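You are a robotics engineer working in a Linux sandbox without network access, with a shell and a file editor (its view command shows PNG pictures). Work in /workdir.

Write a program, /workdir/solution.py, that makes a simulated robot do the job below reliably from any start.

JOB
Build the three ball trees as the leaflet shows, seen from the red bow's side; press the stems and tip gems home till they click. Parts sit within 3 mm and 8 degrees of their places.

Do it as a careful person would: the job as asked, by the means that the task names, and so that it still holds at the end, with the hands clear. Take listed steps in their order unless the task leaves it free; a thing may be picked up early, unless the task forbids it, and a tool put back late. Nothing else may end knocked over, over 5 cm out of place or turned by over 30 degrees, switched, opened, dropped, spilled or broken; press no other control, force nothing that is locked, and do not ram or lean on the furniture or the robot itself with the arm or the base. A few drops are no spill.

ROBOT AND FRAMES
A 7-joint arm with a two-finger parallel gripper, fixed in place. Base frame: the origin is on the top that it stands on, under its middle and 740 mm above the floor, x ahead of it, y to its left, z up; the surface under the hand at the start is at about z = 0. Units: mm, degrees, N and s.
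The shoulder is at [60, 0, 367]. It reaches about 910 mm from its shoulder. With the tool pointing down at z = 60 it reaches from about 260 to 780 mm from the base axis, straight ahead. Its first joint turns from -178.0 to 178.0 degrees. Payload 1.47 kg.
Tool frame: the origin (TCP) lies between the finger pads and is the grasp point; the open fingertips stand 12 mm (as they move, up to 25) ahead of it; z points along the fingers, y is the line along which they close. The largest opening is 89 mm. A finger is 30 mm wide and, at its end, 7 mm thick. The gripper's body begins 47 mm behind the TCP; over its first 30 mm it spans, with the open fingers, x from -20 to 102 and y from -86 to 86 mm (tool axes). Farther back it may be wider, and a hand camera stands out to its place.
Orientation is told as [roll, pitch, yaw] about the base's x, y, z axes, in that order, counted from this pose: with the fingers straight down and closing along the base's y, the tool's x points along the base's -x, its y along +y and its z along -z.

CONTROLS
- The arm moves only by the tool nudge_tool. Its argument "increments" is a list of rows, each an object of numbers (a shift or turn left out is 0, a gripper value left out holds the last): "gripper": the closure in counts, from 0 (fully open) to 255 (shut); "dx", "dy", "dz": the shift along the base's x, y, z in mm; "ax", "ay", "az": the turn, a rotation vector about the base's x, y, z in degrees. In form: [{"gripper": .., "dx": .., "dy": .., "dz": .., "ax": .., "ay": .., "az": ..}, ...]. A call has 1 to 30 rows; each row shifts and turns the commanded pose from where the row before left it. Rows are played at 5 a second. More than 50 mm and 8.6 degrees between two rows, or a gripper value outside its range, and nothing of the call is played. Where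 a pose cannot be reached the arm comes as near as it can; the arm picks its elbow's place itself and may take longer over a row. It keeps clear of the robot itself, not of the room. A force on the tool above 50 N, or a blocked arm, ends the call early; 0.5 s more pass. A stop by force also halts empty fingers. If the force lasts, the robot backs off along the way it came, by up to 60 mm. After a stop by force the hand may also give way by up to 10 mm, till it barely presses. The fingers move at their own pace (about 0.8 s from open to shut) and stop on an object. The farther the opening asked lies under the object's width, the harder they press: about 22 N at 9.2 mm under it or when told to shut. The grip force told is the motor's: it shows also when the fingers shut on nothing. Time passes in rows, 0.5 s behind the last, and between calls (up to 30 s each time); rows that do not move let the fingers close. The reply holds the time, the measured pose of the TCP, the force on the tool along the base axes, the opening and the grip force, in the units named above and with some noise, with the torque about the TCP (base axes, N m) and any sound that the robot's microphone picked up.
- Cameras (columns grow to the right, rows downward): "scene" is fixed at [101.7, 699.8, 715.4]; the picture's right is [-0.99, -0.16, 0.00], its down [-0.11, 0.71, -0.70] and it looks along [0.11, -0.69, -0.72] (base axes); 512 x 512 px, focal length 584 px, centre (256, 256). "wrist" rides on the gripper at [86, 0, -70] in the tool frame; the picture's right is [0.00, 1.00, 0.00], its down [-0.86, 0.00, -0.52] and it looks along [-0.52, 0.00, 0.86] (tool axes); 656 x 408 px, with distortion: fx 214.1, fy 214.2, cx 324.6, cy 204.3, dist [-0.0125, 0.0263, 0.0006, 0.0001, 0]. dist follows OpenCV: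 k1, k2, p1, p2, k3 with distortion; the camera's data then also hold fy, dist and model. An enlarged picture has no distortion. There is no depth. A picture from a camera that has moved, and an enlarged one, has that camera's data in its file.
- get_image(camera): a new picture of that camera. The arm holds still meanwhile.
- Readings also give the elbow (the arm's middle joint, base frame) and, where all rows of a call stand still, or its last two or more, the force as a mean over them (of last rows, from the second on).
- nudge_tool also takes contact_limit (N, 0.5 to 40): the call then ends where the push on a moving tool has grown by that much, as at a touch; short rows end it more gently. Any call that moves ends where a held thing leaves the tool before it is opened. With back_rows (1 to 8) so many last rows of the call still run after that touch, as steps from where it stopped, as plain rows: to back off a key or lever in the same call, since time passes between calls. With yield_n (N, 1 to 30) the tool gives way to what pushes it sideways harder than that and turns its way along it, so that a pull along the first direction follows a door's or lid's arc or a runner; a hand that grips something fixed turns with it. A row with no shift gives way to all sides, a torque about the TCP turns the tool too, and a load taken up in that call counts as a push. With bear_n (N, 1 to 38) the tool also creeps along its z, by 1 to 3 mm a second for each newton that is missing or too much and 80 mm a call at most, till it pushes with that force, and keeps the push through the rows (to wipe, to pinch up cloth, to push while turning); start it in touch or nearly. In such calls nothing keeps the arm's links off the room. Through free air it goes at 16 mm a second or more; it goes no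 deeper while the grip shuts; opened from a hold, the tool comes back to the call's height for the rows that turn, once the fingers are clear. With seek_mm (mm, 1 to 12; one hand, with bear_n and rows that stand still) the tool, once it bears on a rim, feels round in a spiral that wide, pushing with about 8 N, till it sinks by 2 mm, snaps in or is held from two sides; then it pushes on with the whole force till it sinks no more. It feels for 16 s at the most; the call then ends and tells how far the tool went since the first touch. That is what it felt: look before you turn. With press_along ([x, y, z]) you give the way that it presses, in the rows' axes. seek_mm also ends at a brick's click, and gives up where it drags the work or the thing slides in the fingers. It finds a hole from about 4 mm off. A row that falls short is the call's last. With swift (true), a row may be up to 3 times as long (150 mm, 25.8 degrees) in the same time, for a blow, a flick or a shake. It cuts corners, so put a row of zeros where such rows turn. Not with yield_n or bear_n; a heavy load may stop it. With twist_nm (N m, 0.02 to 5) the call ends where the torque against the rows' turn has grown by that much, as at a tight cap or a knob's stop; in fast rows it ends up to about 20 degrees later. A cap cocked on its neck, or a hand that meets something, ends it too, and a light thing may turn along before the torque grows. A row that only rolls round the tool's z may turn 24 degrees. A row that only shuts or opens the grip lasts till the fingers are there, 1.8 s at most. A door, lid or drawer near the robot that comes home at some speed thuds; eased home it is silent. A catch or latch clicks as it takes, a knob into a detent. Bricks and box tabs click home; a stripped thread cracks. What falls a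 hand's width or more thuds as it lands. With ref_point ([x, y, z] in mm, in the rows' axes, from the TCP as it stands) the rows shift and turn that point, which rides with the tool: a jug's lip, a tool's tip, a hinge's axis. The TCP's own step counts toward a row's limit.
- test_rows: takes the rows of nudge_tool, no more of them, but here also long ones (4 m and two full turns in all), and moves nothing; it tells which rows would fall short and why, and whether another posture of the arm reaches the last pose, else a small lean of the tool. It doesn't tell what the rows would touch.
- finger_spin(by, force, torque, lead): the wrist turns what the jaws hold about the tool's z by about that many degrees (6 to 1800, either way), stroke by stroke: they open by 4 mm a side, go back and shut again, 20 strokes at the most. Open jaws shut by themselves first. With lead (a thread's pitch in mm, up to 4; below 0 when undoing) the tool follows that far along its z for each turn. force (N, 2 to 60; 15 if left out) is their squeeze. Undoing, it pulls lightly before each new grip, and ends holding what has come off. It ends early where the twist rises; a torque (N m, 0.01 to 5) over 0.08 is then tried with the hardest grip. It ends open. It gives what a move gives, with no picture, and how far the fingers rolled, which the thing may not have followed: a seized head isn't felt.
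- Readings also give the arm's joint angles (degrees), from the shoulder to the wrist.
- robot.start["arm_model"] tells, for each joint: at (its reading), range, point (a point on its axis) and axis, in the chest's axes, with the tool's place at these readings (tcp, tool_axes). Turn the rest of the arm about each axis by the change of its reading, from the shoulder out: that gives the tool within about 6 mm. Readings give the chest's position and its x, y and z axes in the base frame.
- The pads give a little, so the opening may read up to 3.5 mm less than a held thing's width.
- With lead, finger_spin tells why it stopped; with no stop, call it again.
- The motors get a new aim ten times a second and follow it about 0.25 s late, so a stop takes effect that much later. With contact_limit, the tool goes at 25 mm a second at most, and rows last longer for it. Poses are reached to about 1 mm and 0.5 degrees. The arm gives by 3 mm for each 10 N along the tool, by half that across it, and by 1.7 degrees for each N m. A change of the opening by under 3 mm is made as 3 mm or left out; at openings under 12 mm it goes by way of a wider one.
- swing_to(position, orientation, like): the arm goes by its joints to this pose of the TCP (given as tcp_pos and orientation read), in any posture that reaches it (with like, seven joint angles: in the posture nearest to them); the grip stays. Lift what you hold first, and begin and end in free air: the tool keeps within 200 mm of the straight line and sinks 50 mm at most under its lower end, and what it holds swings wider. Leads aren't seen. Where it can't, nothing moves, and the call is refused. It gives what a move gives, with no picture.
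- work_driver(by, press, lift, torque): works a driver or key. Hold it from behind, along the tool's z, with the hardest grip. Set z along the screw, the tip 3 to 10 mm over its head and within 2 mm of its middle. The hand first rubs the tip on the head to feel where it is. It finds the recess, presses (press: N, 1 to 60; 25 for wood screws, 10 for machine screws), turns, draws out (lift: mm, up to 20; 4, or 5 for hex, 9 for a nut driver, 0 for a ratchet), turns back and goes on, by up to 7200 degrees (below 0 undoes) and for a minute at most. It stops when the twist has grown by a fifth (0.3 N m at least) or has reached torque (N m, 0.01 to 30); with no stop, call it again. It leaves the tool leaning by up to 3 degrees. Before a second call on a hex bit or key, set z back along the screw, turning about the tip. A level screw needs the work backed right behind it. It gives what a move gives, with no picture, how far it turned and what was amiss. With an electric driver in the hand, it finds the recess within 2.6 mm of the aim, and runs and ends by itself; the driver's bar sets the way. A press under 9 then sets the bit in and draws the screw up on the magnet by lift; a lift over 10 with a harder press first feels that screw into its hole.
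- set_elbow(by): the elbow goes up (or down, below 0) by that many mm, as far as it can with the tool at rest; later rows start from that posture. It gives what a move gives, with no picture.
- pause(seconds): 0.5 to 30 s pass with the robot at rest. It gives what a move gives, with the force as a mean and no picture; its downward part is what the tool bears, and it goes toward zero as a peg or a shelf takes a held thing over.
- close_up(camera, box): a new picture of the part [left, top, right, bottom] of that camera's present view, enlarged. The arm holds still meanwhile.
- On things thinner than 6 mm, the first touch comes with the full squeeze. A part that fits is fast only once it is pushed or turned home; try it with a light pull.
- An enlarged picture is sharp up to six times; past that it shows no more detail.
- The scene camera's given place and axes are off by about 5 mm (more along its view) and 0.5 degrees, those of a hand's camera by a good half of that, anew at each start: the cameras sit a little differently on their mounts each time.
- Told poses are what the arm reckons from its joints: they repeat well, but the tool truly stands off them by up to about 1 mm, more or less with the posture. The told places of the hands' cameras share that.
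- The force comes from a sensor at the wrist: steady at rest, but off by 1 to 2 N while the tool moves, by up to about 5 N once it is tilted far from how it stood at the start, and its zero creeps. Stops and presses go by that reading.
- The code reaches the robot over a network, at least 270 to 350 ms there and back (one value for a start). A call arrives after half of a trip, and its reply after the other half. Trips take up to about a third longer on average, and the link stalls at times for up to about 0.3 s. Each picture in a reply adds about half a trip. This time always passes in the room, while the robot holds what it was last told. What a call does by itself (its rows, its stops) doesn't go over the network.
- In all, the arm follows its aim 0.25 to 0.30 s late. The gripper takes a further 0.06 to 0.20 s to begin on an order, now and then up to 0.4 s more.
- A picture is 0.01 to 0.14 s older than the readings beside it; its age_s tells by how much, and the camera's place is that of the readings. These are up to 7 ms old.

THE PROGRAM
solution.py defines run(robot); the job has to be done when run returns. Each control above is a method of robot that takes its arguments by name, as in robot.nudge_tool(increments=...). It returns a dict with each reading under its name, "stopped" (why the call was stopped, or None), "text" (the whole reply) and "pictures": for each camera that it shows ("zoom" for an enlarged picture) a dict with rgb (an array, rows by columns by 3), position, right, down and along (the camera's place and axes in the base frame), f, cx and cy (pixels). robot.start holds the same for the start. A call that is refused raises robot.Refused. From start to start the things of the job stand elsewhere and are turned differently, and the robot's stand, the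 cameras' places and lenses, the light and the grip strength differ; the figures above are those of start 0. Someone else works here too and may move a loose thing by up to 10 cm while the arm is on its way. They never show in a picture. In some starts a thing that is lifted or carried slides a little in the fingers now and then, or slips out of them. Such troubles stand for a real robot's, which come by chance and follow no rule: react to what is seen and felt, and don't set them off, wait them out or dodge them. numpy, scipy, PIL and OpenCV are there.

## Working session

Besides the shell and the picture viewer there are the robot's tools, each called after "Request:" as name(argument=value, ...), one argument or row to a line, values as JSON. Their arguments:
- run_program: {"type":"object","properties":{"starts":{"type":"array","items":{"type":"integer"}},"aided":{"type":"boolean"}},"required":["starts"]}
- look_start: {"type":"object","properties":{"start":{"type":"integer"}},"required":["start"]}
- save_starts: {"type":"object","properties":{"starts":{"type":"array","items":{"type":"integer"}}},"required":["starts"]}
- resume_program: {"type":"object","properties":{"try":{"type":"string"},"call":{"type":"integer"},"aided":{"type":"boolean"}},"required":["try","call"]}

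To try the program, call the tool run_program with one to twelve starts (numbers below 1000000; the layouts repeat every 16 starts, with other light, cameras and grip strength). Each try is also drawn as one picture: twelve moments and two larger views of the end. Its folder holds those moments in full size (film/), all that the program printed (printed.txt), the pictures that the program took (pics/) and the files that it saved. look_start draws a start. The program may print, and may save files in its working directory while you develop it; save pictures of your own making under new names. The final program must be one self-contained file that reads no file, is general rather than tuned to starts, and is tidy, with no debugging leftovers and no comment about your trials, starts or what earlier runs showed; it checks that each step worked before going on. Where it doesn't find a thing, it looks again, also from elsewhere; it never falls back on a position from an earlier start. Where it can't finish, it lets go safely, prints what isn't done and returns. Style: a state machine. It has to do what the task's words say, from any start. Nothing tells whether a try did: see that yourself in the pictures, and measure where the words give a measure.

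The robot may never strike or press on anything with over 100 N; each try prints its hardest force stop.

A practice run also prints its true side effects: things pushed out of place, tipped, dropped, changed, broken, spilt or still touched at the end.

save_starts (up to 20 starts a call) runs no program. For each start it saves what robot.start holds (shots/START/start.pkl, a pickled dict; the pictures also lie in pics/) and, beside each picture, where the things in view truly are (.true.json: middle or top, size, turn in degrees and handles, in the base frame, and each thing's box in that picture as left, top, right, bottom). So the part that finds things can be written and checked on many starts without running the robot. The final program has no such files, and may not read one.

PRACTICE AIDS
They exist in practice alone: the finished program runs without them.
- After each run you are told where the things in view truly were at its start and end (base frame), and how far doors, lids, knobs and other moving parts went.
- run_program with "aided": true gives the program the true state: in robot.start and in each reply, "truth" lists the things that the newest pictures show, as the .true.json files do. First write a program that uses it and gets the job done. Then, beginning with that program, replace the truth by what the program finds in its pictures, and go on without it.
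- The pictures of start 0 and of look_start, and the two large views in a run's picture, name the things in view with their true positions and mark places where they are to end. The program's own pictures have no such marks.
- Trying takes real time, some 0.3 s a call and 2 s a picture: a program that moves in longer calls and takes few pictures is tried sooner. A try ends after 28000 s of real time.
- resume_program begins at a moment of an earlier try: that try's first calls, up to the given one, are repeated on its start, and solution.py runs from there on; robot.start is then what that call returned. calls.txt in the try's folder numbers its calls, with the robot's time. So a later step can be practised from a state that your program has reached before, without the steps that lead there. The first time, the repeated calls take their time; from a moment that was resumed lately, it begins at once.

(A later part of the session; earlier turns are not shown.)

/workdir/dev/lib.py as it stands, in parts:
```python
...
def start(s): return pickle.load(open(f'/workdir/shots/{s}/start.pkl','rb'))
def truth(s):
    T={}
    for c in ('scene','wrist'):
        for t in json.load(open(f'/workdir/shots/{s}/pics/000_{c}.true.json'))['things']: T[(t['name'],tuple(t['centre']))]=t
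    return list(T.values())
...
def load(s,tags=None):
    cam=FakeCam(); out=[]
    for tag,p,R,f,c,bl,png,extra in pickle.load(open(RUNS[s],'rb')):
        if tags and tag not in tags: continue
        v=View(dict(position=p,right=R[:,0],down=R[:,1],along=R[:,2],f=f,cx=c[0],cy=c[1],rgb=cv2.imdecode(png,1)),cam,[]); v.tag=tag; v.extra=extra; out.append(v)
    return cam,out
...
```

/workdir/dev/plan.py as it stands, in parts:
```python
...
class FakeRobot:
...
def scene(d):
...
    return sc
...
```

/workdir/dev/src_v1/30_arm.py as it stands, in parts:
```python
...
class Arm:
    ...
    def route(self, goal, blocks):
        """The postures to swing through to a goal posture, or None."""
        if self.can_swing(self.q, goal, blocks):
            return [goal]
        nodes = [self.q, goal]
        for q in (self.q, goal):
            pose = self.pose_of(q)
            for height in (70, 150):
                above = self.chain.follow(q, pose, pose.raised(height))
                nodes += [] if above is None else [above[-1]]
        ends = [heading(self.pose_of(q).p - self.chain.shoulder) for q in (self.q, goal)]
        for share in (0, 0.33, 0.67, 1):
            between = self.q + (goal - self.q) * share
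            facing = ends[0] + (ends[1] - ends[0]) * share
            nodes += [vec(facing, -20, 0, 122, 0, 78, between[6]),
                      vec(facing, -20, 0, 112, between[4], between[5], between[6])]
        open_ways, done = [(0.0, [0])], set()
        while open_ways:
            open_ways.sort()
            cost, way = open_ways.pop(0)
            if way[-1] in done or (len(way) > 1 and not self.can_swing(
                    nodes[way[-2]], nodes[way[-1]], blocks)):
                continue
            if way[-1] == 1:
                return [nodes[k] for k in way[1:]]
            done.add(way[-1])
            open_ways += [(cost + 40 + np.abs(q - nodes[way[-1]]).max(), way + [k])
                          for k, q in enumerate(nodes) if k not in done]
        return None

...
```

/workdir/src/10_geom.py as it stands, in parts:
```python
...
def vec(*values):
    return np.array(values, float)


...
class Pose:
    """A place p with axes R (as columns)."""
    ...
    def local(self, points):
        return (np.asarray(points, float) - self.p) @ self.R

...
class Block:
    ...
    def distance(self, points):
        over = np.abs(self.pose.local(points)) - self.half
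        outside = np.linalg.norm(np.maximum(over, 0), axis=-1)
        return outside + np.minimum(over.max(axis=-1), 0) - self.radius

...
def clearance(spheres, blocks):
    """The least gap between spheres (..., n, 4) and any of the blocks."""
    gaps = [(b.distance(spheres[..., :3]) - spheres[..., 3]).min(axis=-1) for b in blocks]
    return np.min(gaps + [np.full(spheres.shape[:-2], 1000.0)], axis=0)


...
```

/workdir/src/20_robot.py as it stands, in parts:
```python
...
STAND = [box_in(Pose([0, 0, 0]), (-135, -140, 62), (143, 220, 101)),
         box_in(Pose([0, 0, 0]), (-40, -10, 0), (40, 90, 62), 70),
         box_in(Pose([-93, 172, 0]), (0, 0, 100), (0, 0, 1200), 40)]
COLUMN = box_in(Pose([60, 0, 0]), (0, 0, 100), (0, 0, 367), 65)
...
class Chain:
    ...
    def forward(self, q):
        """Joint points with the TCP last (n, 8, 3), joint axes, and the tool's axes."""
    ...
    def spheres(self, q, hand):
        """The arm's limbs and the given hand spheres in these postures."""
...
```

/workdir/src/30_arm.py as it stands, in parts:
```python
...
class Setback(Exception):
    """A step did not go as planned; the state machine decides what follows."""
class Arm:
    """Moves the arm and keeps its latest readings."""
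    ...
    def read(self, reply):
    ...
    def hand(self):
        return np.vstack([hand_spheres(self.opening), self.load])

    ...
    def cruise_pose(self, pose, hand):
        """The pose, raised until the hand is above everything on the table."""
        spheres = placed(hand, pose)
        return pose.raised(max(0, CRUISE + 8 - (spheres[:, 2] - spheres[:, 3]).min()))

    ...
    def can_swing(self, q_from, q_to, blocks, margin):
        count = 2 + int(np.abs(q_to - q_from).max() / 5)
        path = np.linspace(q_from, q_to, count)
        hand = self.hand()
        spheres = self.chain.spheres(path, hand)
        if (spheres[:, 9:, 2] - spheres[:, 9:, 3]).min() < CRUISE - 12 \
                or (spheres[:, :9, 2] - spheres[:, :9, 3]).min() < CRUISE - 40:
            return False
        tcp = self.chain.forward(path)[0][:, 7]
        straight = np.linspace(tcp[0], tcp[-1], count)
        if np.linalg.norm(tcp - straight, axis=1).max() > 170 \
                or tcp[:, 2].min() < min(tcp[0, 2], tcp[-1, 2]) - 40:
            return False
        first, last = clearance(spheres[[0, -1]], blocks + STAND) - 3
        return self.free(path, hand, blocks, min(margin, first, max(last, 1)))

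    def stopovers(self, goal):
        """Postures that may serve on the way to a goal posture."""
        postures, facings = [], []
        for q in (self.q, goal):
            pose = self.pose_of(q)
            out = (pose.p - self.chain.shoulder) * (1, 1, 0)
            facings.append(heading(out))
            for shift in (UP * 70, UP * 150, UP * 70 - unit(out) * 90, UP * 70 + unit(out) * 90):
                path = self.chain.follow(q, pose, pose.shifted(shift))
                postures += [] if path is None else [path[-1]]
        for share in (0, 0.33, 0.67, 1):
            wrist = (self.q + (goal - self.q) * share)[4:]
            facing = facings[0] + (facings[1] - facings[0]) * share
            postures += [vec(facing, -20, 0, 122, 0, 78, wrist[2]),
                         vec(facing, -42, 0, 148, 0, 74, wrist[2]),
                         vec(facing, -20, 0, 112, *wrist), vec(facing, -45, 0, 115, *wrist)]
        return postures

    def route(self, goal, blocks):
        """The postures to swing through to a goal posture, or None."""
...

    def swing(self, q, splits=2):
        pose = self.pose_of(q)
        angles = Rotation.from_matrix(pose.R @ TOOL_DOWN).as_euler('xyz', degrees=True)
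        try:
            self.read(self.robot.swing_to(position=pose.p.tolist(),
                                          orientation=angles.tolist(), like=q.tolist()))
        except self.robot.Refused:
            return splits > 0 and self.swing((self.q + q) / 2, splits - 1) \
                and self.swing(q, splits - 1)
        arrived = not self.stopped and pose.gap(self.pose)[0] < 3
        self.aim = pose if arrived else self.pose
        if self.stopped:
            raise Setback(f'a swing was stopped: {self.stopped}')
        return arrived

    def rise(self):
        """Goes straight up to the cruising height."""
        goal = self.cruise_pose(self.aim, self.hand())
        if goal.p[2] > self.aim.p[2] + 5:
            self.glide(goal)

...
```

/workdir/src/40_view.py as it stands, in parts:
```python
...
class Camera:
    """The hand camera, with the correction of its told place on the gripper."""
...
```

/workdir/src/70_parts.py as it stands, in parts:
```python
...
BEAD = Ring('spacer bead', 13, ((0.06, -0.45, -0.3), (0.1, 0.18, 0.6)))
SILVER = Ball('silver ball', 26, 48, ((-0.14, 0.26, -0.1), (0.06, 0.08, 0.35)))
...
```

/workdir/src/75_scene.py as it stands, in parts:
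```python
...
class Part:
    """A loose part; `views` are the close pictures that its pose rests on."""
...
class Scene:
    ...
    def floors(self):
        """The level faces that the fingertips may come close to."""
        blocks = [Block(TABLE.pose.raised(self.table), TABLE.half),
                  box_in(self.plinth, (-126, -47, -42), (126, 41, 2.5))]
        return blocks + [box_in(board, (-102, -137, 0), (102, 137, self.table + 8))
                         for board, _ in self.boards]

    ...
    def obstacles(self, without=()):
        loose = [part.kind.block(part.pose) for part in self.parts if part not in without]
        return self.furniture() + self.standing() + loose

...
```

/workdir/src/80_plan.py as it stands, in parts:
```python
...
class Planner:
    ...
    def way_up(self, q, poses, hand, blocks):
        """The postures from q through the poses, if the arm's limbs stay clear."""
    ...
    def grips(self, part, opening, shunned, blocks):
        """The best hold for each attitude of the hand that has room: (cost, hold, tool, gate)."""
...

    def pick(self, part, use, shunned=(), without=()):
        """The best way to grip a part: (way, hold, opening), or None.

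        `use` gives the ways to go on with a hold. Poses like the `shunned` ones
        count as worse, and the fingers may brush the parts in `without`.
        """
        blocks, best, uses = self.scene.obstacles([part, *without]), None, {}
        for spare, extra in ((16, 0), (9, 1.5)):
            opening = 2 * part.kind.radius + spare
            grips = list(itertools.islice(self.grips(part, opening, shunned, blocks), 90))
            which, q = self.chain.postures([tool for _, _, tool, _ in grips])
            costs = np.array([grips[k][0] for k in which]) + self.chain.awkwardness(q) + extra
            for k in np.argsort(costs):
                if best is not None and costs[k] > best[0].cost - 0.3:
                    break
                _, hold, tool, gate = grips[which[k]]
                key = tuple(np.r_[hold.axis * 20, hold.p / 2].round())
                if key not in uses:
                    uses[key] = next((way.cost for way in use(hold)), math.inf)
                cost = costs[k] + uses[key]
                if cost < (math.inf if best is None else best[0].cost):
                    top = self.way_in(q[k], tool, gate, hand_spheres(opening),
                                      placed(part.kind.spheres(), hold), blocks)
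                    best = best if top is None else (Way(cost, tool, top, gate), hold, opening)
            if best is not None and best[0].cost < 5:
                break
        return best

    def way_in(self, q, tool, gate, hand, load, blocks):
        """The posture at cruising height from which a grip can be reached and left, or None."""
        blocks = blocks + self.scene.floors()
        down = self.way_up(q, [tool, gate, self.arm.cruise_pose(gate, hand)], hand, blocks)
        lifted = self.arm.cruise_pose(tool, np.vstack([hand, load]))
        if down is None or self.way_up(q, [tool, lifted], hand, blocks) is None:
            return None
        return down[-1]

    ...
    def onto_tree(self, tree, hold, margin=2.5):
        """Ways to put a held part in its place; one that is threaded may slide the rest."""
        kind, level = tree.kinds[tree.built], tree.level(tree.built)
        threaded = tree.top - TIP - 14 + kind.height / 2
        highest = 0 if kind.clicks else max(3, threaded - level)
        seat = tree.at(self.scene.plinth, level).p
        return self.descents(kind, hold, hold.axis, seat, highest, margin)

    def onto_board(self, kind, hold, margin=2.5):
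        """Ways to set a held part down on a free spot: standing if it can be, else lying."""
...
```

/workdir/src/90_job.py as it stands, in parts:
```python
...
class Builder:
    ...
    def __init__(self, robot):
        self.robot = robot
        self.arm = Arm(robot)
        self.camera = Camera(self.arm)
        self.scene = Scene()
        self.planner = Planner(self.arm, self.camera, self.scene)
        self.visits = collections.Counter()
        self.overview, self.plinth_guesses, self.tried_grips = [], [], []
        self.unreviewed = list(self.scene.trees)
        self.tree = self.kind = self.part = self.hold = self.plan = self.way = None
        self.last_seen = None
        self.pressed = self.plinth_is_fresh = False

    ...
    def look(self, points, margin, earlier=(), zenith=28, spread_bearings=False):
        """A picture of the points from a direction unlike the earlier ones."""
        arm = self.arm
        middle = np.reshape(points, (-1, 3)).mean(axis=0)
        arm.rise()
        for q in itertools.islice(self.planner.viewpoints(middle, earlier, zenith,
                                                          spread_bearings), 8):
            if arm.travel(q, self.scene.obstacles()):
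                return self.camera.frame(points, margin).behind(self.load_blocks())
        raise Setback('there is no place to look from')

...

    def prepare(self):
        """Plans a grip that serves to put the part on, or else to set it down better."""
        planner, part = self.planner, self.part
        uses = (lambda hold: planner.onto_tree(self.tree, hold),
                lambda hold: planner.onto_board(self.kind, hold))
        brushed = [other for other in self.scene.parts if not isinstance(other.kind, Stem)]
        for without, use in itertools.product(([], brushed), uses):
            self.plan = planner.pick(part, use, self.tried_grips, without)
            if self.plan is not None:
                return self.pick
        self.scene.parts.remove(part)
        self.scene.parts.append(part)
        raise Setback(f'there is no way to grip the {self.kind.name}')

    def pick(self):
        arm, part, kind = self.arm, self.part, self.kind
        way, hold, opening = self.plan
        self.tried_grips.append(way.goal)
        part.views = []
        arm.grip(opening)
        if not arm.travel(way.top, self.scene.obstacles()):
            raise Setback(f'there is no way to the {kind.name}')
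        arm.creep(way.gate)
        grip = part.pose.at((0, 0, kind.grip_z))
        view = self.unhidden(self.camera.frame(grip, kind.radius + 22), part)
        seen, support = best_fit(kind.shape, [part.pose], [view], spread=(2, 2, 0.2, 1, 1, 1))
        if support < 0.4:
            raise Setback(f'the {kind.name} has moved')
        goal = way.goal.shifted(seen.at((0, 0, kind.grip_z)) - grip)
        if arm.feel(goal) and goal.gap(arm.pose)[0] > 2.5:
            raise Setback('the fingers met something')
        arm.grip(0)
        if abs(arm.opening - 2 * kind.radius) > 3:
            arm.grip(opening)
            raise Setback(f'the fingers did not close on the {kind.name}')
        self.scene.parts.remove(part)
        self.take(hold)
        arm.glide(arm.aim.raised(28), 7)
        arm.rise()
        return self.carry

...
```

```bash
        which, q = self.chain.postures([tool for _, tool, _ in options])''')
sub(f, "            tool = options[which[k]][1]\n", "            _, tool, drop = options[which[k]]\n")
sub(f, "yield Way(costs[k] + self.chain.awkwardness(path).max() / 2, tool, path[-1])", "cost = costs[k] + self.chain.awkwardness(path).max() / 2\n                yield Way(cost, tool, path[-1], drop=drop)")
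f='/workdir/src/50_shapes.py'
sub(f, "(82.0, 0, 0)])\n", "(82.0, 0, 0)])\nCORNERS = np.array([(x, y, 0.0) for x in (-120, 120) for y in (-40, 40)])\n")
between(f, 'def calibrate(', '    spread = vec(3', '''def hole_sights(plinth, views):
    """Each hole of the plinth in each picture that shows it: (view, hole, pixel)."""
    seen = [(view, hole, find_hole(view, plinth @ Pose(hole), 14))
            for view in views for hole in HOLES]
    return [sight for sight in seen if sight[2] is not None]


def calibrate(camera, plinth, seen):
    """Corrects the camera's place from sights of the plinth's holes; gives the plinth or None."""
''')
sub('/workdir/src/60_survey.py', 'def find_plinths(chart):', 'def find_plinths(chart, floor=FLOOR):')
sub('/workdir/src/60_survey.py', 'chart.share(FLOOR, GREY)', 'chart.share(floor, GREY)')
sub('/workdir/src/60_survey.py', 'pose.raised(FLOOR)', 'pose.raised(floor)')
f='/workdir/src/70_parts.py'
sub(f, '''        self.bound = math.hypot(radius, height / 2)
''', '''        self.bound = math.hypot(radius, height / 2)
        self.ends = np.array([(0, 0, -height / 2), (0, 0, height / 2)])
''')
sub(f, '''    def support(self, pose, views):
        return agreement(self.shape, pose, views).mean()
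''', '''    def slides(self, held, hinge):
        """How a held part may have sunk or swung between the fingers; first, not at all."""
        grip = Pose(held.at((0, 0, self.grip_z)))
        return [grip.raised(-sunk) @ Pose([0, 0, 0], turn(hinge * swing)) @ grip.inverse()
                @ held.spun(spin) for sunk in (0, 4, 8, 13) for swing in (0, -9, 9, -22, 22)
                for spin in self.spins]

    def support(self, pose, views):
        return agreement(self.shape, pose, views).mean()
''')
sub(f, '''    def spheres(self):
        return np.array([(0, 0, z, 6)''', '''    def standing_on(self, feet, views):
        """The stem's pose, if it stands in one of the rack's holes."""
        bare = self.shape.between(22 - self.height / 2, self.height)
        poses = [fit(bare, Pose(foot - self.ends[0]), views, spread=(4, 4, 0.3, 2, 2, 0.01))
                 for foot in feet]
        shares = [agreement(self.head, pose, views).mean() for pose in poses]
        return poses[np.argmax(shares)] if max(shares) > 0.3 else None

    def spheres(self):
        return np.array([(0, 0, z, 6)''')
f='/workdir/src/75_scene.py'
sub(f, '''    def blocks(self, plinth):
''', '''    def mouth(self):
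        """The level at which the next part meets the hole or the stem's tip."""
        return (self.top if self.built else 0) + self.kinds[self.built].height / 2

    def target(self, plinth):
        """Points round the hole or the stem's tip."""
        if not self.built:
            return self.at(plinth, 0).at(circle(9, 0, 8))
        return self.at(plinth, self.top).at(np.vstack([circle(6, 0, 6), circle(6, -TIP, 6)]))

    def sight(self, plinth, view):
        """Corrects the tree's place by a close picture of its target; False if that isn't seen."""
        foot, stem = self.at(plinth, 0), self.at(plinth, self.level(0))
        if self.built:
            bare = max(self.stack(self.built), self.top - 30) - self.level(0)
            guesses = [stem.shifted(by) for by in (UP * 0, *circle(3, 0, 5))]
            seen, support = best_fit(self.stem.shape.between(bare, self.top), guesses, [view],
                                     spread=(3, 3, 0.05, 0.01, 0.01, 0.01))
            place = seen.p if support > 0.35 else None
        else:
            uv = find_hole(view, foot, 5)
            place = None if uv is None else meeting_point([view], [uv], foot.p, (30, 30, 0.01))
        if place is not None:
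            self.hole = plinth.local(place) * (1, 1, 0)
        return place is not None

    def bears(self, plinth, views):
        """Whether the pictures show the topmost part in its place."""
        kind, seat = self.kinds[self.built - 1], self.at(plinth, self.level(self.built - 1))
        shape = kind.shape if self.built > 1 else kind.shape.between(self.top - 40 - self.level(0), self.top)
        seen, support = best_fit(shape, [seat.spun(spin) for spin in kind.spins], views,
                                 (3, 2, 1.2, 0.7, 0.5), spread=(2, 2, 2, 2, 2, 20))
        return support > (0.55 if len(views) == 1 else 0.45) and seen.gap(seat)[0] < 3

    def blocks(self, plinth):
''')
sub(f, '''    def next_step(self):''', '''    @property
    def back(self):
        """The direction toward the back of the bench."""
        return vec(1, 0, 0) if self.leaflet is None else self.leaflet.R[:, 1]

    def put_plinth(self, plinth):
        self.plinth = plinth
        for tree, hole in zip(self.trees, HOLES):
            tree.hole = hole

    def next_step(self):''')
sub(f, '''    def standing(self):
        if self.plinth is None:
            return []
        return [block for tree in self.trees for block in tree.blocks(self.plinth)]
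''', '''    def standing(self, but=None):
        return [block for tree in self.trees if tree is not but
                for block in tree.blocks(self.plinth)]
''')
sub('/workdir/src/90_job.py', 'scene.beside(tree)', 'scene.standing(but=tree)')
E
cat > dev/tap.py <<'E'


# ---- dev only
import pickle, time, sys, traceback
np.set_printoptions(precision=2, suppress=True, linewidth=200, legacy='1.25')
INJECT = {}
_log, _B = [], []
def _callers(n=5):
    f, names = sys._getframe(2), []
    while f and len(names) < n: names.append(f.f_code.co_name); f = f.f_back
    return [x for x in names if not x.startswith(('_', '<'))]
def _wrap(owner, name, after):
    fn = owner[name] if isinstance(owner, dict) else getattr(owner, name)
    def _w(*a, **k):
        r = fn(*a, **k); after(r, *a, **k); return r
    _w.__name__ = name
    if isinstance(owner, dict): owner[name] = _w
    else: setattr(owner, name, _w)
def _keep(v, self, low, high):
    tag = next((n for n in _callers(9) if n not in ('frame', 'look', 'looks', 'sweep')), '?'); b = _B[0]
    _log.append((tag, v.told.p, v.told.R, v.f, v.centre, None, cv2.imencode('.png', v.rgb.astype(np.uint8))[1], dict(
        tool=(self.arm.pose.p, self.arm.pose.R), opening=self.arm.opening, corr=(self.correction.p, self.correction.R),
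        kind=b.kind and b.kind.name, part=b.part and (b.part.pose.p, b.part.pose.R), hold=b.hold and (b.hold.p, b.hold.R),
        plinth=b.scene.plinth and (b.scene.plinth.p, b.scene.plinth.R), tree=b.tree and (b.tree.name, b.tree.built, b.tree.hole), wood=b.scene.wood,
        built=[t.built for t in b.scene.trees])))
    print(f'    [{len(_log) - 1} {tag}]')
_wrap(Camera, 'take', _keep)
def _hear(_, self, r):
    self.clock = r['clock']
    if r.get('heard') and r['heard'] != 'snap': print('HEARD', r['heard'])
    if r['stopped'] and 'as much as was asked' not in r['stopped']: print('STOP', r['stopped'], r['tcp_pos'], r['opening'])
_wrap(Arm, 'read', _hear)
def _nudged(_, self, steps, **o):
    c = _callers(9); b = _B[0]
    if 'lower' in c or 'press' in c:
        print('    low', [x for x in c if x in ('rub', 'feel', 'push_home')], b.hold and round(b.tree.mouth() - b.held_at()[2], 1), self.force, bool(self.stopped), self.clicks)
_wrap(Arm, 'nudge', _nudged)
_wrap(globals(), 'best_fit', lambda r, shape, g, *a, **k: print('  fit', _callers()[0], r[0].p - g[0].p, round(r[1], 2)))
_wrap(Kind, 'locate', lambda r, *a: print('  located', r[0].p, angle_between(r[0].axis, UP).round(), round(r[1], 2), round(r[2], 2)))
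_wrap(Planner, 'pick', lambda r, *a: print('  plan', r and (round(r[0].cost, 1), r[1].p, round(math.degrees(math.atan2(r[1].axis[0], -r[1].axis[2]))), 'slant', round(angle_between(r[0].goal.axis, -UP)), r[2])))
_wrap(Scene, 'take_stock', lambda r, s, k, c: print('  stock', k.name, [p.pose.p.round() for p in s.parts if p.kind is k]))
_wrap(Scene, 'put_plinth', lambda r, s, p: print('  plinth', p.p, round(heading(p.R[:, 0]), 1), _B[0].camera.correction.p))
_wrap(Tree, 'sight', lambda r, t, *a: print('  sight', r, t.hole))
_wrap(Builder, 'go_above', lambda r, b, *a: print('  way', r, b.way and (round(b.way.cost, 1), b.way.drop)))
_see = Builder.see_hold
def _see_hold(self, view, guesses):
    h = self.hold; _see(self, view, guesses)
    print('  hold', self.hold.p - h.p, turn_vector(self.hold.R @ h.R.T), round(self.kind.support(self.arm.pose @ self.hold, [view]), 2), self.arm.opening)
Builder.see_hold = _see_hold
def _dump(b):
    P = lambda x: x and (x.p, x.R); s = b.scene
    return dict(plinth=P(s.plinth), leaflet=P(s.leaflet), boards=[(x.p, x.R, r) for x, r in s.boards], parts=[(p.kind.name, p.pose.p, p.pose.R) for p in s.parts],
                built=[t.built for t in s.trees], q=b.arm.q, pose=P(b.arm.pose), hold=P(b.hold), opening=b.arm.opening, tree=b.tree and b.tree.name, pics=len(_log))
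_states = []
def _state(name):
    fn = getattr(Builder, name)
    def _w(self):
        if name == 'choose' and self.scene.next_step(): t, k = self.scene.next_step(); print('---', k.name, t.name, round(self.arm.clock))
        if name in ('recover', 'lose', 'search', 'find_plinth', 'set_aside', 'give_up', 'press'): print('>', name, len(_log))
        _states.append((name, _dump(self)))
        key = (name, self.kind and self.kind.name)
        if INJECT.get(key): INJECT[key].pop(0)(self)
        try: return fn(self)
        except Setback: raise
        except Exception: print('BUG', traceback.format_exc()[-700:]); raise
    _w.__name__ = name; setattr(Builder, name, _w)
for _n in 'survey calibrate take_stock choose inspect prepare pick carry hover aim lower check press recover lose search find_plinth set_aside give_up review finish'.split(): _state(_n)
def run(robot):
    t0, out = time.time(), sys.stdout; sys.stdout = open('full.txt', 'w', 1); _B.append(Builder(robot))
    try: _B[0].run()
    finally:
        sys.stdout.close(); sys.stdout = out; pickle.dump(_log, open('log.pkl', 'wb')); pickle.dump(_states, open('states.pkl', 'wb'))
        L = [l[:150] for l in open('full.txt') if not l.startswith((' ', '---')) and not l.endswith('tree: done\n')]
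        print(''.join(L[:14]), [t.built for t in _B[0].scene.trees], 'real', round(time.time() - t0), 'cpu', round(time.process_time()))
E
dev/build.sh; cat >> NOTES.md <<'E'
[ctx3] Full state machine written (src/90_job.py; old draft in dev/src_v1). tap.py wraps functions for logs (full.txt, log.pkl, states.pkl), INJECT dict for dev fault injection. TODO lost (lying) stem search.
E
cd dev && cat > plan.py <<'E'
from lib import *
import sys
class FakeRobot:
    def __init__(s,st): s.start=st
def lean_of(hold): return round(math.degrees(math.atan2(hold.axis[0],-hold.axis[2])))
def scene(d):
    sc=Scene(); sc.plinth=Pose(*d['plinth']); sc.leaflet=d['leaflet'] and Pose(*d['leaflet']); sc.boards=[(Pose(p,R),r) for p,R,r in d['boards']]
    sc.parts=[Part(KINDS[n],Pose(p,R)) for n,p,R in d['parts']]
    for t,b in zip(sc.trees,d.get('built',(0,0,0))): t.built=b
    return sc
def state(run,name,k=-1):
    f=glob.glob(f'/workdir/runs/{run}*')[0]; d=[d for n,d in pickle.load(open(f+'/states.pkl','rb')) if n==name][k]
    sc=scene(d); arm=Arm(FakeRobot(start(int(f.split('start')[1])%16))); arm.q,arm.pose,arm.opening=d['q'],Pose(*d['pose']),d['opening']; arm.aim=arm.pose
    return d,sc,arm,Planner(arm,Camera(arm),sc)
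def hop(arm,sc,q):
    r=arm.route(q,sc.obstacles()); arm.q=q; arm.pose=arm.aim=arm.pose_of(q); return '!NOROUTE' if r is None else '+'*(len(r)-1)
def one(arm,pl,sc,p,tree):
    kind=p.kind; tilt=round(float(angle_between(p.pose.axis,UP))); t=f'{kind.name[:3]}/{tilt}'
    for stage in range(4):
        r=pl.pick(p,lambda h:pl.onto_tree(tree,h)); direct=r is not None
        r=r or pl.pick(p,lambda h:pl.onto_board(kind,h)); 
        if r is None: sc.parts.remove(p); return t+f' NONE{p.pose.p.round()}'
        arm.opening=r[2]; t+=hop(arm,sc,r[0].top); sc.parts.remove(p); arm.opening=2*kind.radius; arm.load=placed(kind.spheres(),r[1])
        up=arm.chain.follow(arm.q,arm.pose,arm.cruise_pose(r[0].goal,arm.hand()))
        if up is not None: arm.q=up[-1]
        w=next(pl.onto_tree(tree,r[1],1.5) if direct else pl.onto_board(kind,r[1],1),None)
        if w is None: arm.load=np.zeros((0,4)); return t+' NOWAY'
        t+=f':{r[0].cost:.1f},s{angle_between(r[0].goal.axis,-UP):.0f},l{lean_of(r[1])}'+(f',d{w.drop:.0f}' if w.drop>4 else '')+hop(arm,sc,w.top); arm.load=np.zeros((0,4))
        if direct: return t
        p=Part(kind,w.goal@r[1]); sc.parts.append(p); t+=f'>ASIDE{angle_between(p.pose.axis,UP):.0f}'
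    sc.parts.remove(p); return t+' LOOP'
if __name__=='__main__':
    D=pickle.load(open('scenes.pkl','rb'))
    for s in ([int(a) for a in sys.argv[1:]] or sorted(D)):
        sc=scene(D[s]); arm=Arm(FakeRobot(start(s))); pl=Planner(arm,Camera(arm),sc); t0=time.time(); out=[]
        while sc.next_step():
            tree,kind=sc.next_step(); parts=[p for p in sc.parts if p.kind is kind]
            if parts: out.append(one(arm,pl,sc,parts[0],tree))
            tree.built+=1
        print(s,round(time.time()-t0),' '.join(out),flush=True)
E
(python3 plan.py 0 1 2 3 4 6 > p1.txt 2>&1 &) ; python3 plan.py 7 8 10 11 13 14 15; cat p1.txt
```

```text
7 36 sho/0:0.9,s0,l0 med/0:1.4,s10,l-10+ tal/0:1.2,s10,l-10 tru/1:0.9,s1,l0 tru/0:4.0,s20,l-20,d57 tru/90:3.1,s10,l80,d24++ sil/0+:2.1,s20,l-20,d36 sil/82:2.9,s8,l90+ spa/28+:1.9,s18,l-10 spa/1:2.8,s21,l-20 whi/0:1.1,s0,l0 whi/0:1.2,s10,l-10 pin/0:0.9,s0,l0 pur/0:2.7,s10,l-10+ tea/0:1.3,s10,l-10
8 46 sho/0:0.3,s0,l0 med/0:2.2,s20,l-20 tal/0:1.4,s10,l-10 tru/0:0.5,s0,l0 tru/0:4.3,s10,l-10,d63 tru/0:3.2,s20,l-20,d18 sil/0:2.3,s20,l-20,d36 sil/0+:2.1,s20,l-20 spa/0:1.9,s10,l-10+ spa/0:3.4,s20,l-20 whi/0:1.8,s20,l-20 whi/0:1.5,s10,l-10 pin/0:0.4,s0,l0 pur/0:3.8,s10,l-10 tea/0:1.2,s10,l-10
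10 42 sho/0:1.5,s20,l-20 med/0:1.0,s10,l-10 tal/0:1.5,s10,l-10 tru/0:1.8,s20,l-20 tru/0:4.0,s20,l-20,d57 tru/90:2.0,s0,l90,d15+ sil/0+:2.9,s20,l-20,d36 sil/30+:0.7,s0,l-30+ spa/0:1.9,s10,l-10 spa/0:1.4,s0,l0 whi/0:1.5,s20,l-20 whi/0:1.5,s10,l-10 pin/0:2.0,s20,l-20 pur/0:1.0,s0,l0 tea/0:1.3,s10,l-10
11 51 sho/0:1.8,s20,l-20 med/0:0.0,s0,l0 tal/0:0.9,s10,l-10 tru/0:2.2,s20,l-20 tru/0:3.8,s10,l-10,d63 tru/1:0.5,s1,l0,d21 sil/0:1.9,s0,l0,d33 sil/0!NOROUTE:1.1,s0,l0!NOROUTE spa/0:1.3,s0,l0 spa/0:0.1,s0,l0 whi/0:2.1,s20,l-20 whi/0:1.0,s10,l-10 pin/0:2.3,s20,l-20 pur/127++:4.2,s28,l100++ tea/1+:0.9,s1,l0
13 40 sho/0:1.5,s20,l-20 med/0:0.4,s0,l0 tal/0:1.2,s10,l-10 tru/0 NONE[214. 572.  15.] tru/0:3.2,s30,l-30,d24 tru/0 NONE[397. 446.  15.] sil/0:2.1,s20,l-20,d36 sil/0:0.6,s0,l0 spa/0:1.8,s0,l0 spa/0:0.5,s0,l0 whi/0+:2.3,s10,l-10 whi/0:1.5,s10,l-10 pin/0:1.9,s10,l-10 pur/0 NONE[364. 518.  15.] tea/0 NONE[316. 530.  15.]
14 31 sho/0:0.6,s0,l0 med/0:1.0,s0,l0 tal/0:1.0,s0,l0 tru/0:0.6,s0,l0 tru/91+:3.3,s9,l80,d18+ tru/26+:1.9,s4,l-30 sil/0:2.2,s20,l-20,d36 sil/0:1.0,s0,l0+ spa/0:1.2,s0,l0 spa/0:1.1,s0,l0 whi/0:0.7,s0,l0 whi/0:1.0,s0,l0 pin/0:0.6,s0,l0 pur/0:1.0,s0,l0 tea/0:1.0,s0,l0
15 31 sho/0:0.1,s0,l0 med/0:0.1,s0,l0+ tal/0:0.2,s0,l0 tru/0:0.6,s0,l0 tru/0:3.1,s0,l0,d63 tru/89:2.5,s9,l80,d9+ sil/0+:2.3,s20,l-20,d36 sil/0:0.1,s0,l0 spa/0:1.4,s0,l0 spa/38 NONE[ 287. -325.   13.] whi/0:0.2,s0,l0 pin/0:0.1,s0,l0 pur/0:0.2,s0,l0 tea/0+:0.2,s0,l0
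0 45 sho/0++:1.1,s0,l0 med/0:1.4,s10,l-10+ tal/0:1.1,s10,l-10 tru/89:4.9,s11,l80+ tru/0 NONE[451. 731.  15.] tru/2+:2.3,s9,l-10,d24 sil/0:2.3,s10,l-10,d36 sil/1:1.4,s11,l-10 spa/0:1.5,s0,l0 spa/1:1.7,s9,l-10 whi/0:0.5,s0,l0 whi/2:1.0,s8,l-10 pin/0:0.8,s0,l0 pur/90:2.9,s6,l90+ tea/0+:1.1,s0,l0
1 33 sho/0:0.1,s0,l0 med/0:1.0,s0,l0 tal/0:0.6,s0,l0 tru/0:0.1,s0,l0 tru/0:4.8,s0,l0,d63 tru/90:3.0,s10,l80,d9++ sil/0+:2.2,s20,l-20,d36 sil/0+:1.0,s0,l0 spa/0+:0.7,s0,l0++ spa/0:1.1,s0,l0 whi/0:0.1,s0,l0 whi/0+:0.6,s0,l0 pin/0:0.2,s0,l0 pur/0:1.4,s0,l0 tea/0:0.4,s0,l0
2 37 sho/0:0.1,s0,l0 med/0:1.6,s20,l-20 tal/0:1.0,s10,l-10 tru/0:0.2,s0,l0 tru/0:3.8,s10,l-10,d63 tru/0:2.3,s20,l-20,d21+ sil/30:5.0,s18,l-30 sil/47+:1.6,s17,l-30 spa/0:1.3,s0,l0+ spa/2:3.0,s10,l-10 whi/0:0.3,s0,l0 whi/0:1.0,s10,l-10 pin/0:0.3,s0,l0 pur/0:2.4,s10,l-10 tea/90:2.6,s2,l90+
3 43 sho/0+:1.9,s20,l-20 med/0:0.3,s0,l0 tal/0:1.3,s10,l-10 tru/0:2.2,s20,l-20 tru/2:6.0,s11,l-10,d60 tru/0:0.8,s0,l0,d21 sil/0:2.1,s20,l-20,d36 sil/0:1.3,s0,l0 spa/0:4.8,s0,l0 spa/31:1.4,s31,l0+ whi/0:2.2,s20,l-20 whi/0:1.3,s10,l-10 pin/0:2.5,s20,l-20 pur/0:0.4,s0,l0 tea/0:1.4,s10,l-10
4 49 sho/0:1.3,s20,l-20 med/0:1.1,s10,l-10+ tal/0:1.5,s10,l-10 tru/0:1.7,s10,l-10 tru/0:6.3,s10,l-10,d60 tru/1:1.7,s11,l-10,d24 sil/0:2.2,s20,l-20,d36 sil/0:1.1,s10,l-10 spa/1:2.0,s11,l-10 spa/39++:2.2,s29,l-10++ whi/34:0.8,s4,l-30+ whi/0+:1.5,s10,l-10 pin/0:1.7,s10,l-10 pur/0:1.4,s10,l-10 tea/1:1.4,s10,l-10
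6 43 sho/0:0.0,s0,l0 med/0:0.9,s10,l-10 tal/0:0.1,s0,l0 tru/0:0.3,s0,l0 tru/0:3.3,s0,l0,d66 tru/0:1.5,s10,l-10,d24 sil/0:1.3,s0,l0,d33 sil/0:1.7,s20,l-20 spa/0:0.1,s0,l0 spa/0:1.1,s0,l0 whi/0:0.3,s0,l0 whi/0+:0.2,s0,l0 pin/0:0.0,s0,l0 pur/0:1.4,s0,l0 tea/128:9.0,s15,l130+++>ASIDE90:1.7,s0,l90+
```

```bash
cd /workdir/dev && cat > t.py <<'E'
from plan import *
D=pickle.load(open('scenes.pkl','rb'))
sc=scene(D[11]); arm=Arm(FakeRobot(start(11))); pl=Planner(arm,Camera(arm),sc)
for t,b in zip(sc.trees,(2,3,2)): t.built=b
p=[p for p in sc.parts if p.kind is SILVER][1]; r=pl.pick(p,lambda h:pl.onto_tree(sc.trees[2],h)); q=r[0].top; arm.opening=r[2]
s=arm.chain.spheres(q[None],arm.hand()); print(p.pose.p,q,[(clearance(s,[b]).round(),b.pose.p,b.half) for b in sc.obstacles()+STAND if clearance(s,[b])<25],clearance(s[:,5:],[COLUMN]),(s[:,9:,2]-s[:,9:,3]).min(),(s[:,:9,2]-s[:,:9,3]).min())
arm.q=vec(0,-20,0,122,0,78,0); print(arm.route(q,sc.obstacles()),sc.plinth.p)
sc=scene(D[15]); arm=Arm(FakeRobot(start(15))); pl=Planner(arm,Camera(arm),sc)
for t,b in zip(sc.trees,(2,4,3)): t.built=b
p=[p for p in sc.parts if p.kind is BEAD][1]; print(p.pose.p,p.pose.axis,[b.local(p.pose.p) for b,_ in sc.boards],[(b.distance(p.pose.p).round(),b.pose.p,b.half) for b in sc.obstacles([p])+sc.floors() if b.distance(p.pose.p)<50])
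print(len(list(pl.grips(p,40,[],sc.obstacles([p])))))
print([t for t in truth(15) if 'bead' in t['name']])
E
python3 t.py
```

```text
[ 117.14 -223.4    33.75] [  25.71   25.14 -116.56  145.77 -150.48  -50.17  156.81] [] [99.4] 208.0000228914976 332.156754995837
None [330.29 -95.52  43.07]
[ 286.66 -324.78   12.67] [0.44 0.43 0.79] [array([-105.72,  116.79,   12.67]), array([618.27, 111.42,  12.71])] [(np.float64(12.0), array([ 221.79, -409.63,   18.51]), array([101. ,   4. ,  18.5])), (np.float64(12.0), array([  0. ,   0. , -49.4]), array([3000., 3000.,   50.])), (np.float64(6.0), array([ 129.41, -315.35,    4.3 ]), array([102. , 137. ,   4.3]))]
0
[{'name': 'spacer bead', 'centre': [286.0, -323.0, 12.0], 'size': [24.0, 24.0, 13.0], 'yaw': -57.0, 'tilt': 37, 'foot_top_z': [-2.0, 26.0], 'box': [128, -109, 163, -84]}, {'name': 'spacer bead', 'centre': [56.0, -275.0, 15.0], 'size': [24.0, 24.0, 13.0], 'yaw': -10.0, 'tilt': 0, 'foot_top_z': [8.0, 21.0]}]
```

```bash
cd /workdir && cat > dev/ed.py <<'E'
def sub(f, a, b, n=1):
    f='/workdir/'+f; s = open(f).read(); assert s.count(a) >= 1, (f, a); open(f, 'w').write(s.replace(a, b, n))
def between(f, a, b, new):
    f='/workdir/'+f; s = open(f).read(); i = s.index(a); j = s.index(b, i) if b else len(s); open(f, 'w').write(s[:i] + new + s[j:])
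E
cd dev && python3 - <<'E'
from ed import *
f='src/30_arm.py'
between(f, "        tcp = self.chain.forward(path)[0][:, 7]\n", "        first, last", "")
sub(f, "            wrist = (self.q + (goal - self.q) * share)[4:]\n", "            between = self.q + (goal - self.q) * share\n")
sub(f, '''            postures += [vec(facing, -20, 0, 122, 0, 78, wrist[2]),
                         vec(facing, -42, 0, 148, 0, 74, wrist[2]),
                         vec(facing, -20, 0, 112, *wrist), vec(facing, -45, 0, 115, *wrist)]
''', '''            postures += [vec(facing, -20, 0, 122, 0, 78, between[6]),
                         vec(facing, -42, 0, 148, 0, 74, between[6]),
                         vec(facing, -20, 0, 112, *between[4:]),
                         vec(facing, -45, 0, 125, *between[4:]),
                         between * (1, 0, 1, 0, 1, 1, 1) + (0, 0, 0, 115, 0, 0, 0)]
''')
sub(f, "def swing(self, q, splits=2):", "def swing(self, q, splits=3):")
f='src/80_plan.py'
sub(f, '''        blocks = blocks + self.scene.floors()
        down = self.way_up(q, [tool, gate, self.arm.cruise_pose(gate, hand)], hand, blocks)
        lifted = self.arm.cruise_pose(tool, np.vstack([hand, load]))
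        if down is None or self.way_up(q, [tool, lifted], hand, blocks) is None:
            return None
''', '''        solid = blocks + self.scene.floors()
        down = self.way_up(q, [tool, gate, self.arm.cruise_pose(gate, hand)], hand, solid)
        lifted = self.arm.cruise_pose(tool, np.vstack([hand, load]))
        if down is None or self.way_up(q, [tool, lifted], hand, solid) is None \\
                or self.arm.route(down[-1], blocks) is None:
            return None
''')
f='src/90_job.py'
between(f, '    def prepare(self):', '    def pick(self):', '''    def prepare(self):
        """Plans a grip that serves to put the part on, or else to set it down better."""
        scene, planner, part = self.scene, self.planner, self.part
        neighbours = [other for other in scene.parts if not isinstance(other.kind, Stem)]
        as_if_upright = Part(part.kind, Pose(part.pose.p))
        uses = {self.carry: lambda hold: planner.onto_tree(self.tree, hold),
                self.set_aside: lambda hold: planner.onto_board(self.kind, hold)}
        for shape, brushed, self.after_pick in (
                (part, [], self.carry), (part, [], self.set_aside),
                (part, neighbours, self.carry), (part, neighbours, self.set_aside),
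                (as_if_upright, neighbours, self.set_aside)):
            self.plan = planner.pick(shape, uses[self.after_pick], self.tried_grips,
                                     scene.obstacles([part, *brushed]))
            if self.plan is not None:
                return self.pick
        scene.parts.remove(part)
        scene.parts.append(part)
        part.views = []
        raise Setback(f'there is no way to grip the {self.kind.name}')

''')
sub(f, '''        arm.rise()
        return self.carry

    def take(''', '''        arm.rise()
        return self.after_pick

    def take(''')
sub(f, "        self.last_seen = None\n        self.pressed", "        self.after_pick = self.last_seen = None\n        self.pressed")
f='src/80_plan.py'
between(f, "    def pick(self, part, use, shunned=(), without=()):", "        for spare, extra in", '''    def pick(self, part, use, shunned, blocks):
        """The best way to grip a part among the blocks: (way, hold, opening), or None.

        `use` gives the ways to go on with a hold. Poses like the `shunned` ones count as worse.
        """
        best, uses = None, {}
''')
sub('dev/plan.py', "r=pl.pick(p,lambda h:pl.onto_tree(tree,h))", "B=sc.obstacles([p]); r=pl.pick(p,lambda h:pl.onto_tree(tree,h),[],B)")
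sub('dev/plan.py', "r=r or pl.pick(p,lambda h:pl.onto_board(kind,h))", "r=r or pl.pick(p,lambda h:pl.onto_board(kind,h),[],B) or pl.pick(Part(kind,Pose(p.pose.p)),lambda h:pl.onto_board(kind,h),[],B)")
E
(python3 plan.py 11 > p1.txt 2>&1 &) ; python3 plan.py 15; sleep 25; cat p1.txt; ./build.sh
```

```text
15 32 sho/0:0.1,s0,l0 med/0:0.1,s0,l0+ tal/0:0.2,s0,l0 tru/0:0.6,s0,l0 tru/0:3.1,s0,l0,d63 tru/89:2.5,s9,l80,d9+ sil/0+:2.3,s20,l-20,d36 sil/0:0.1,s0,l0 spa/0:1.4,s0,l0 spa/38 NONE[ 287. -325.   13.] whi/0:0.2,s0,l0 pin/0:0.1,s0,l0 pur/0:0.2,s0,l0 tea/0+:0.2,s0,l0
11 55 sho/0:1.8,s20,l-20 med/0:0.0,s0,l0 tal/0:0.9,s10,l-10 tru/0:2.2,s20,l-20 tru/0:3.8,s10,l-10,d63 tru/1:0.5,s1,l0,d21 sil/0:1.9,s0,l0,d33 sil/0++:1.1,s0,l0++ spa/0:1.3,s0,l0 spa/0:0.1,s0,l0 whi/0:2.1,s20,l-20 whi/0:1.0,s10,l-10 pin/0:2.3,s20,l-20 pur/127+:4.2,s28,l100+ tea/1+:0.9,s1,l0
```

```bash
cd /workdir && wc -l src/*.py dev/tap.py && ls runs | tail -20
```

```text
    14 src/00_head.py
   139 src/10_geom.py
   145 src/20_robot.py
   187 src/30_arm.py
   109 src/40_view.py
   278 src/50_shapes.py
   162 src/60_survey.py
   246 src/70_parts.py
   194 src/75_scene.py
   243 src/80_plan.py
   487 src/90_job.py
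    74 dev/tap.py
  2278 total
009_start13
009_start14
009_start15
009_start2
009_start3
009_start4
009_start6
009_start7
009_start8
010_start0
011_start3
012_start3
013_start0
013_start1
013_start2
013_start4
013_start5
013_start6
014_start1
015_start1
```

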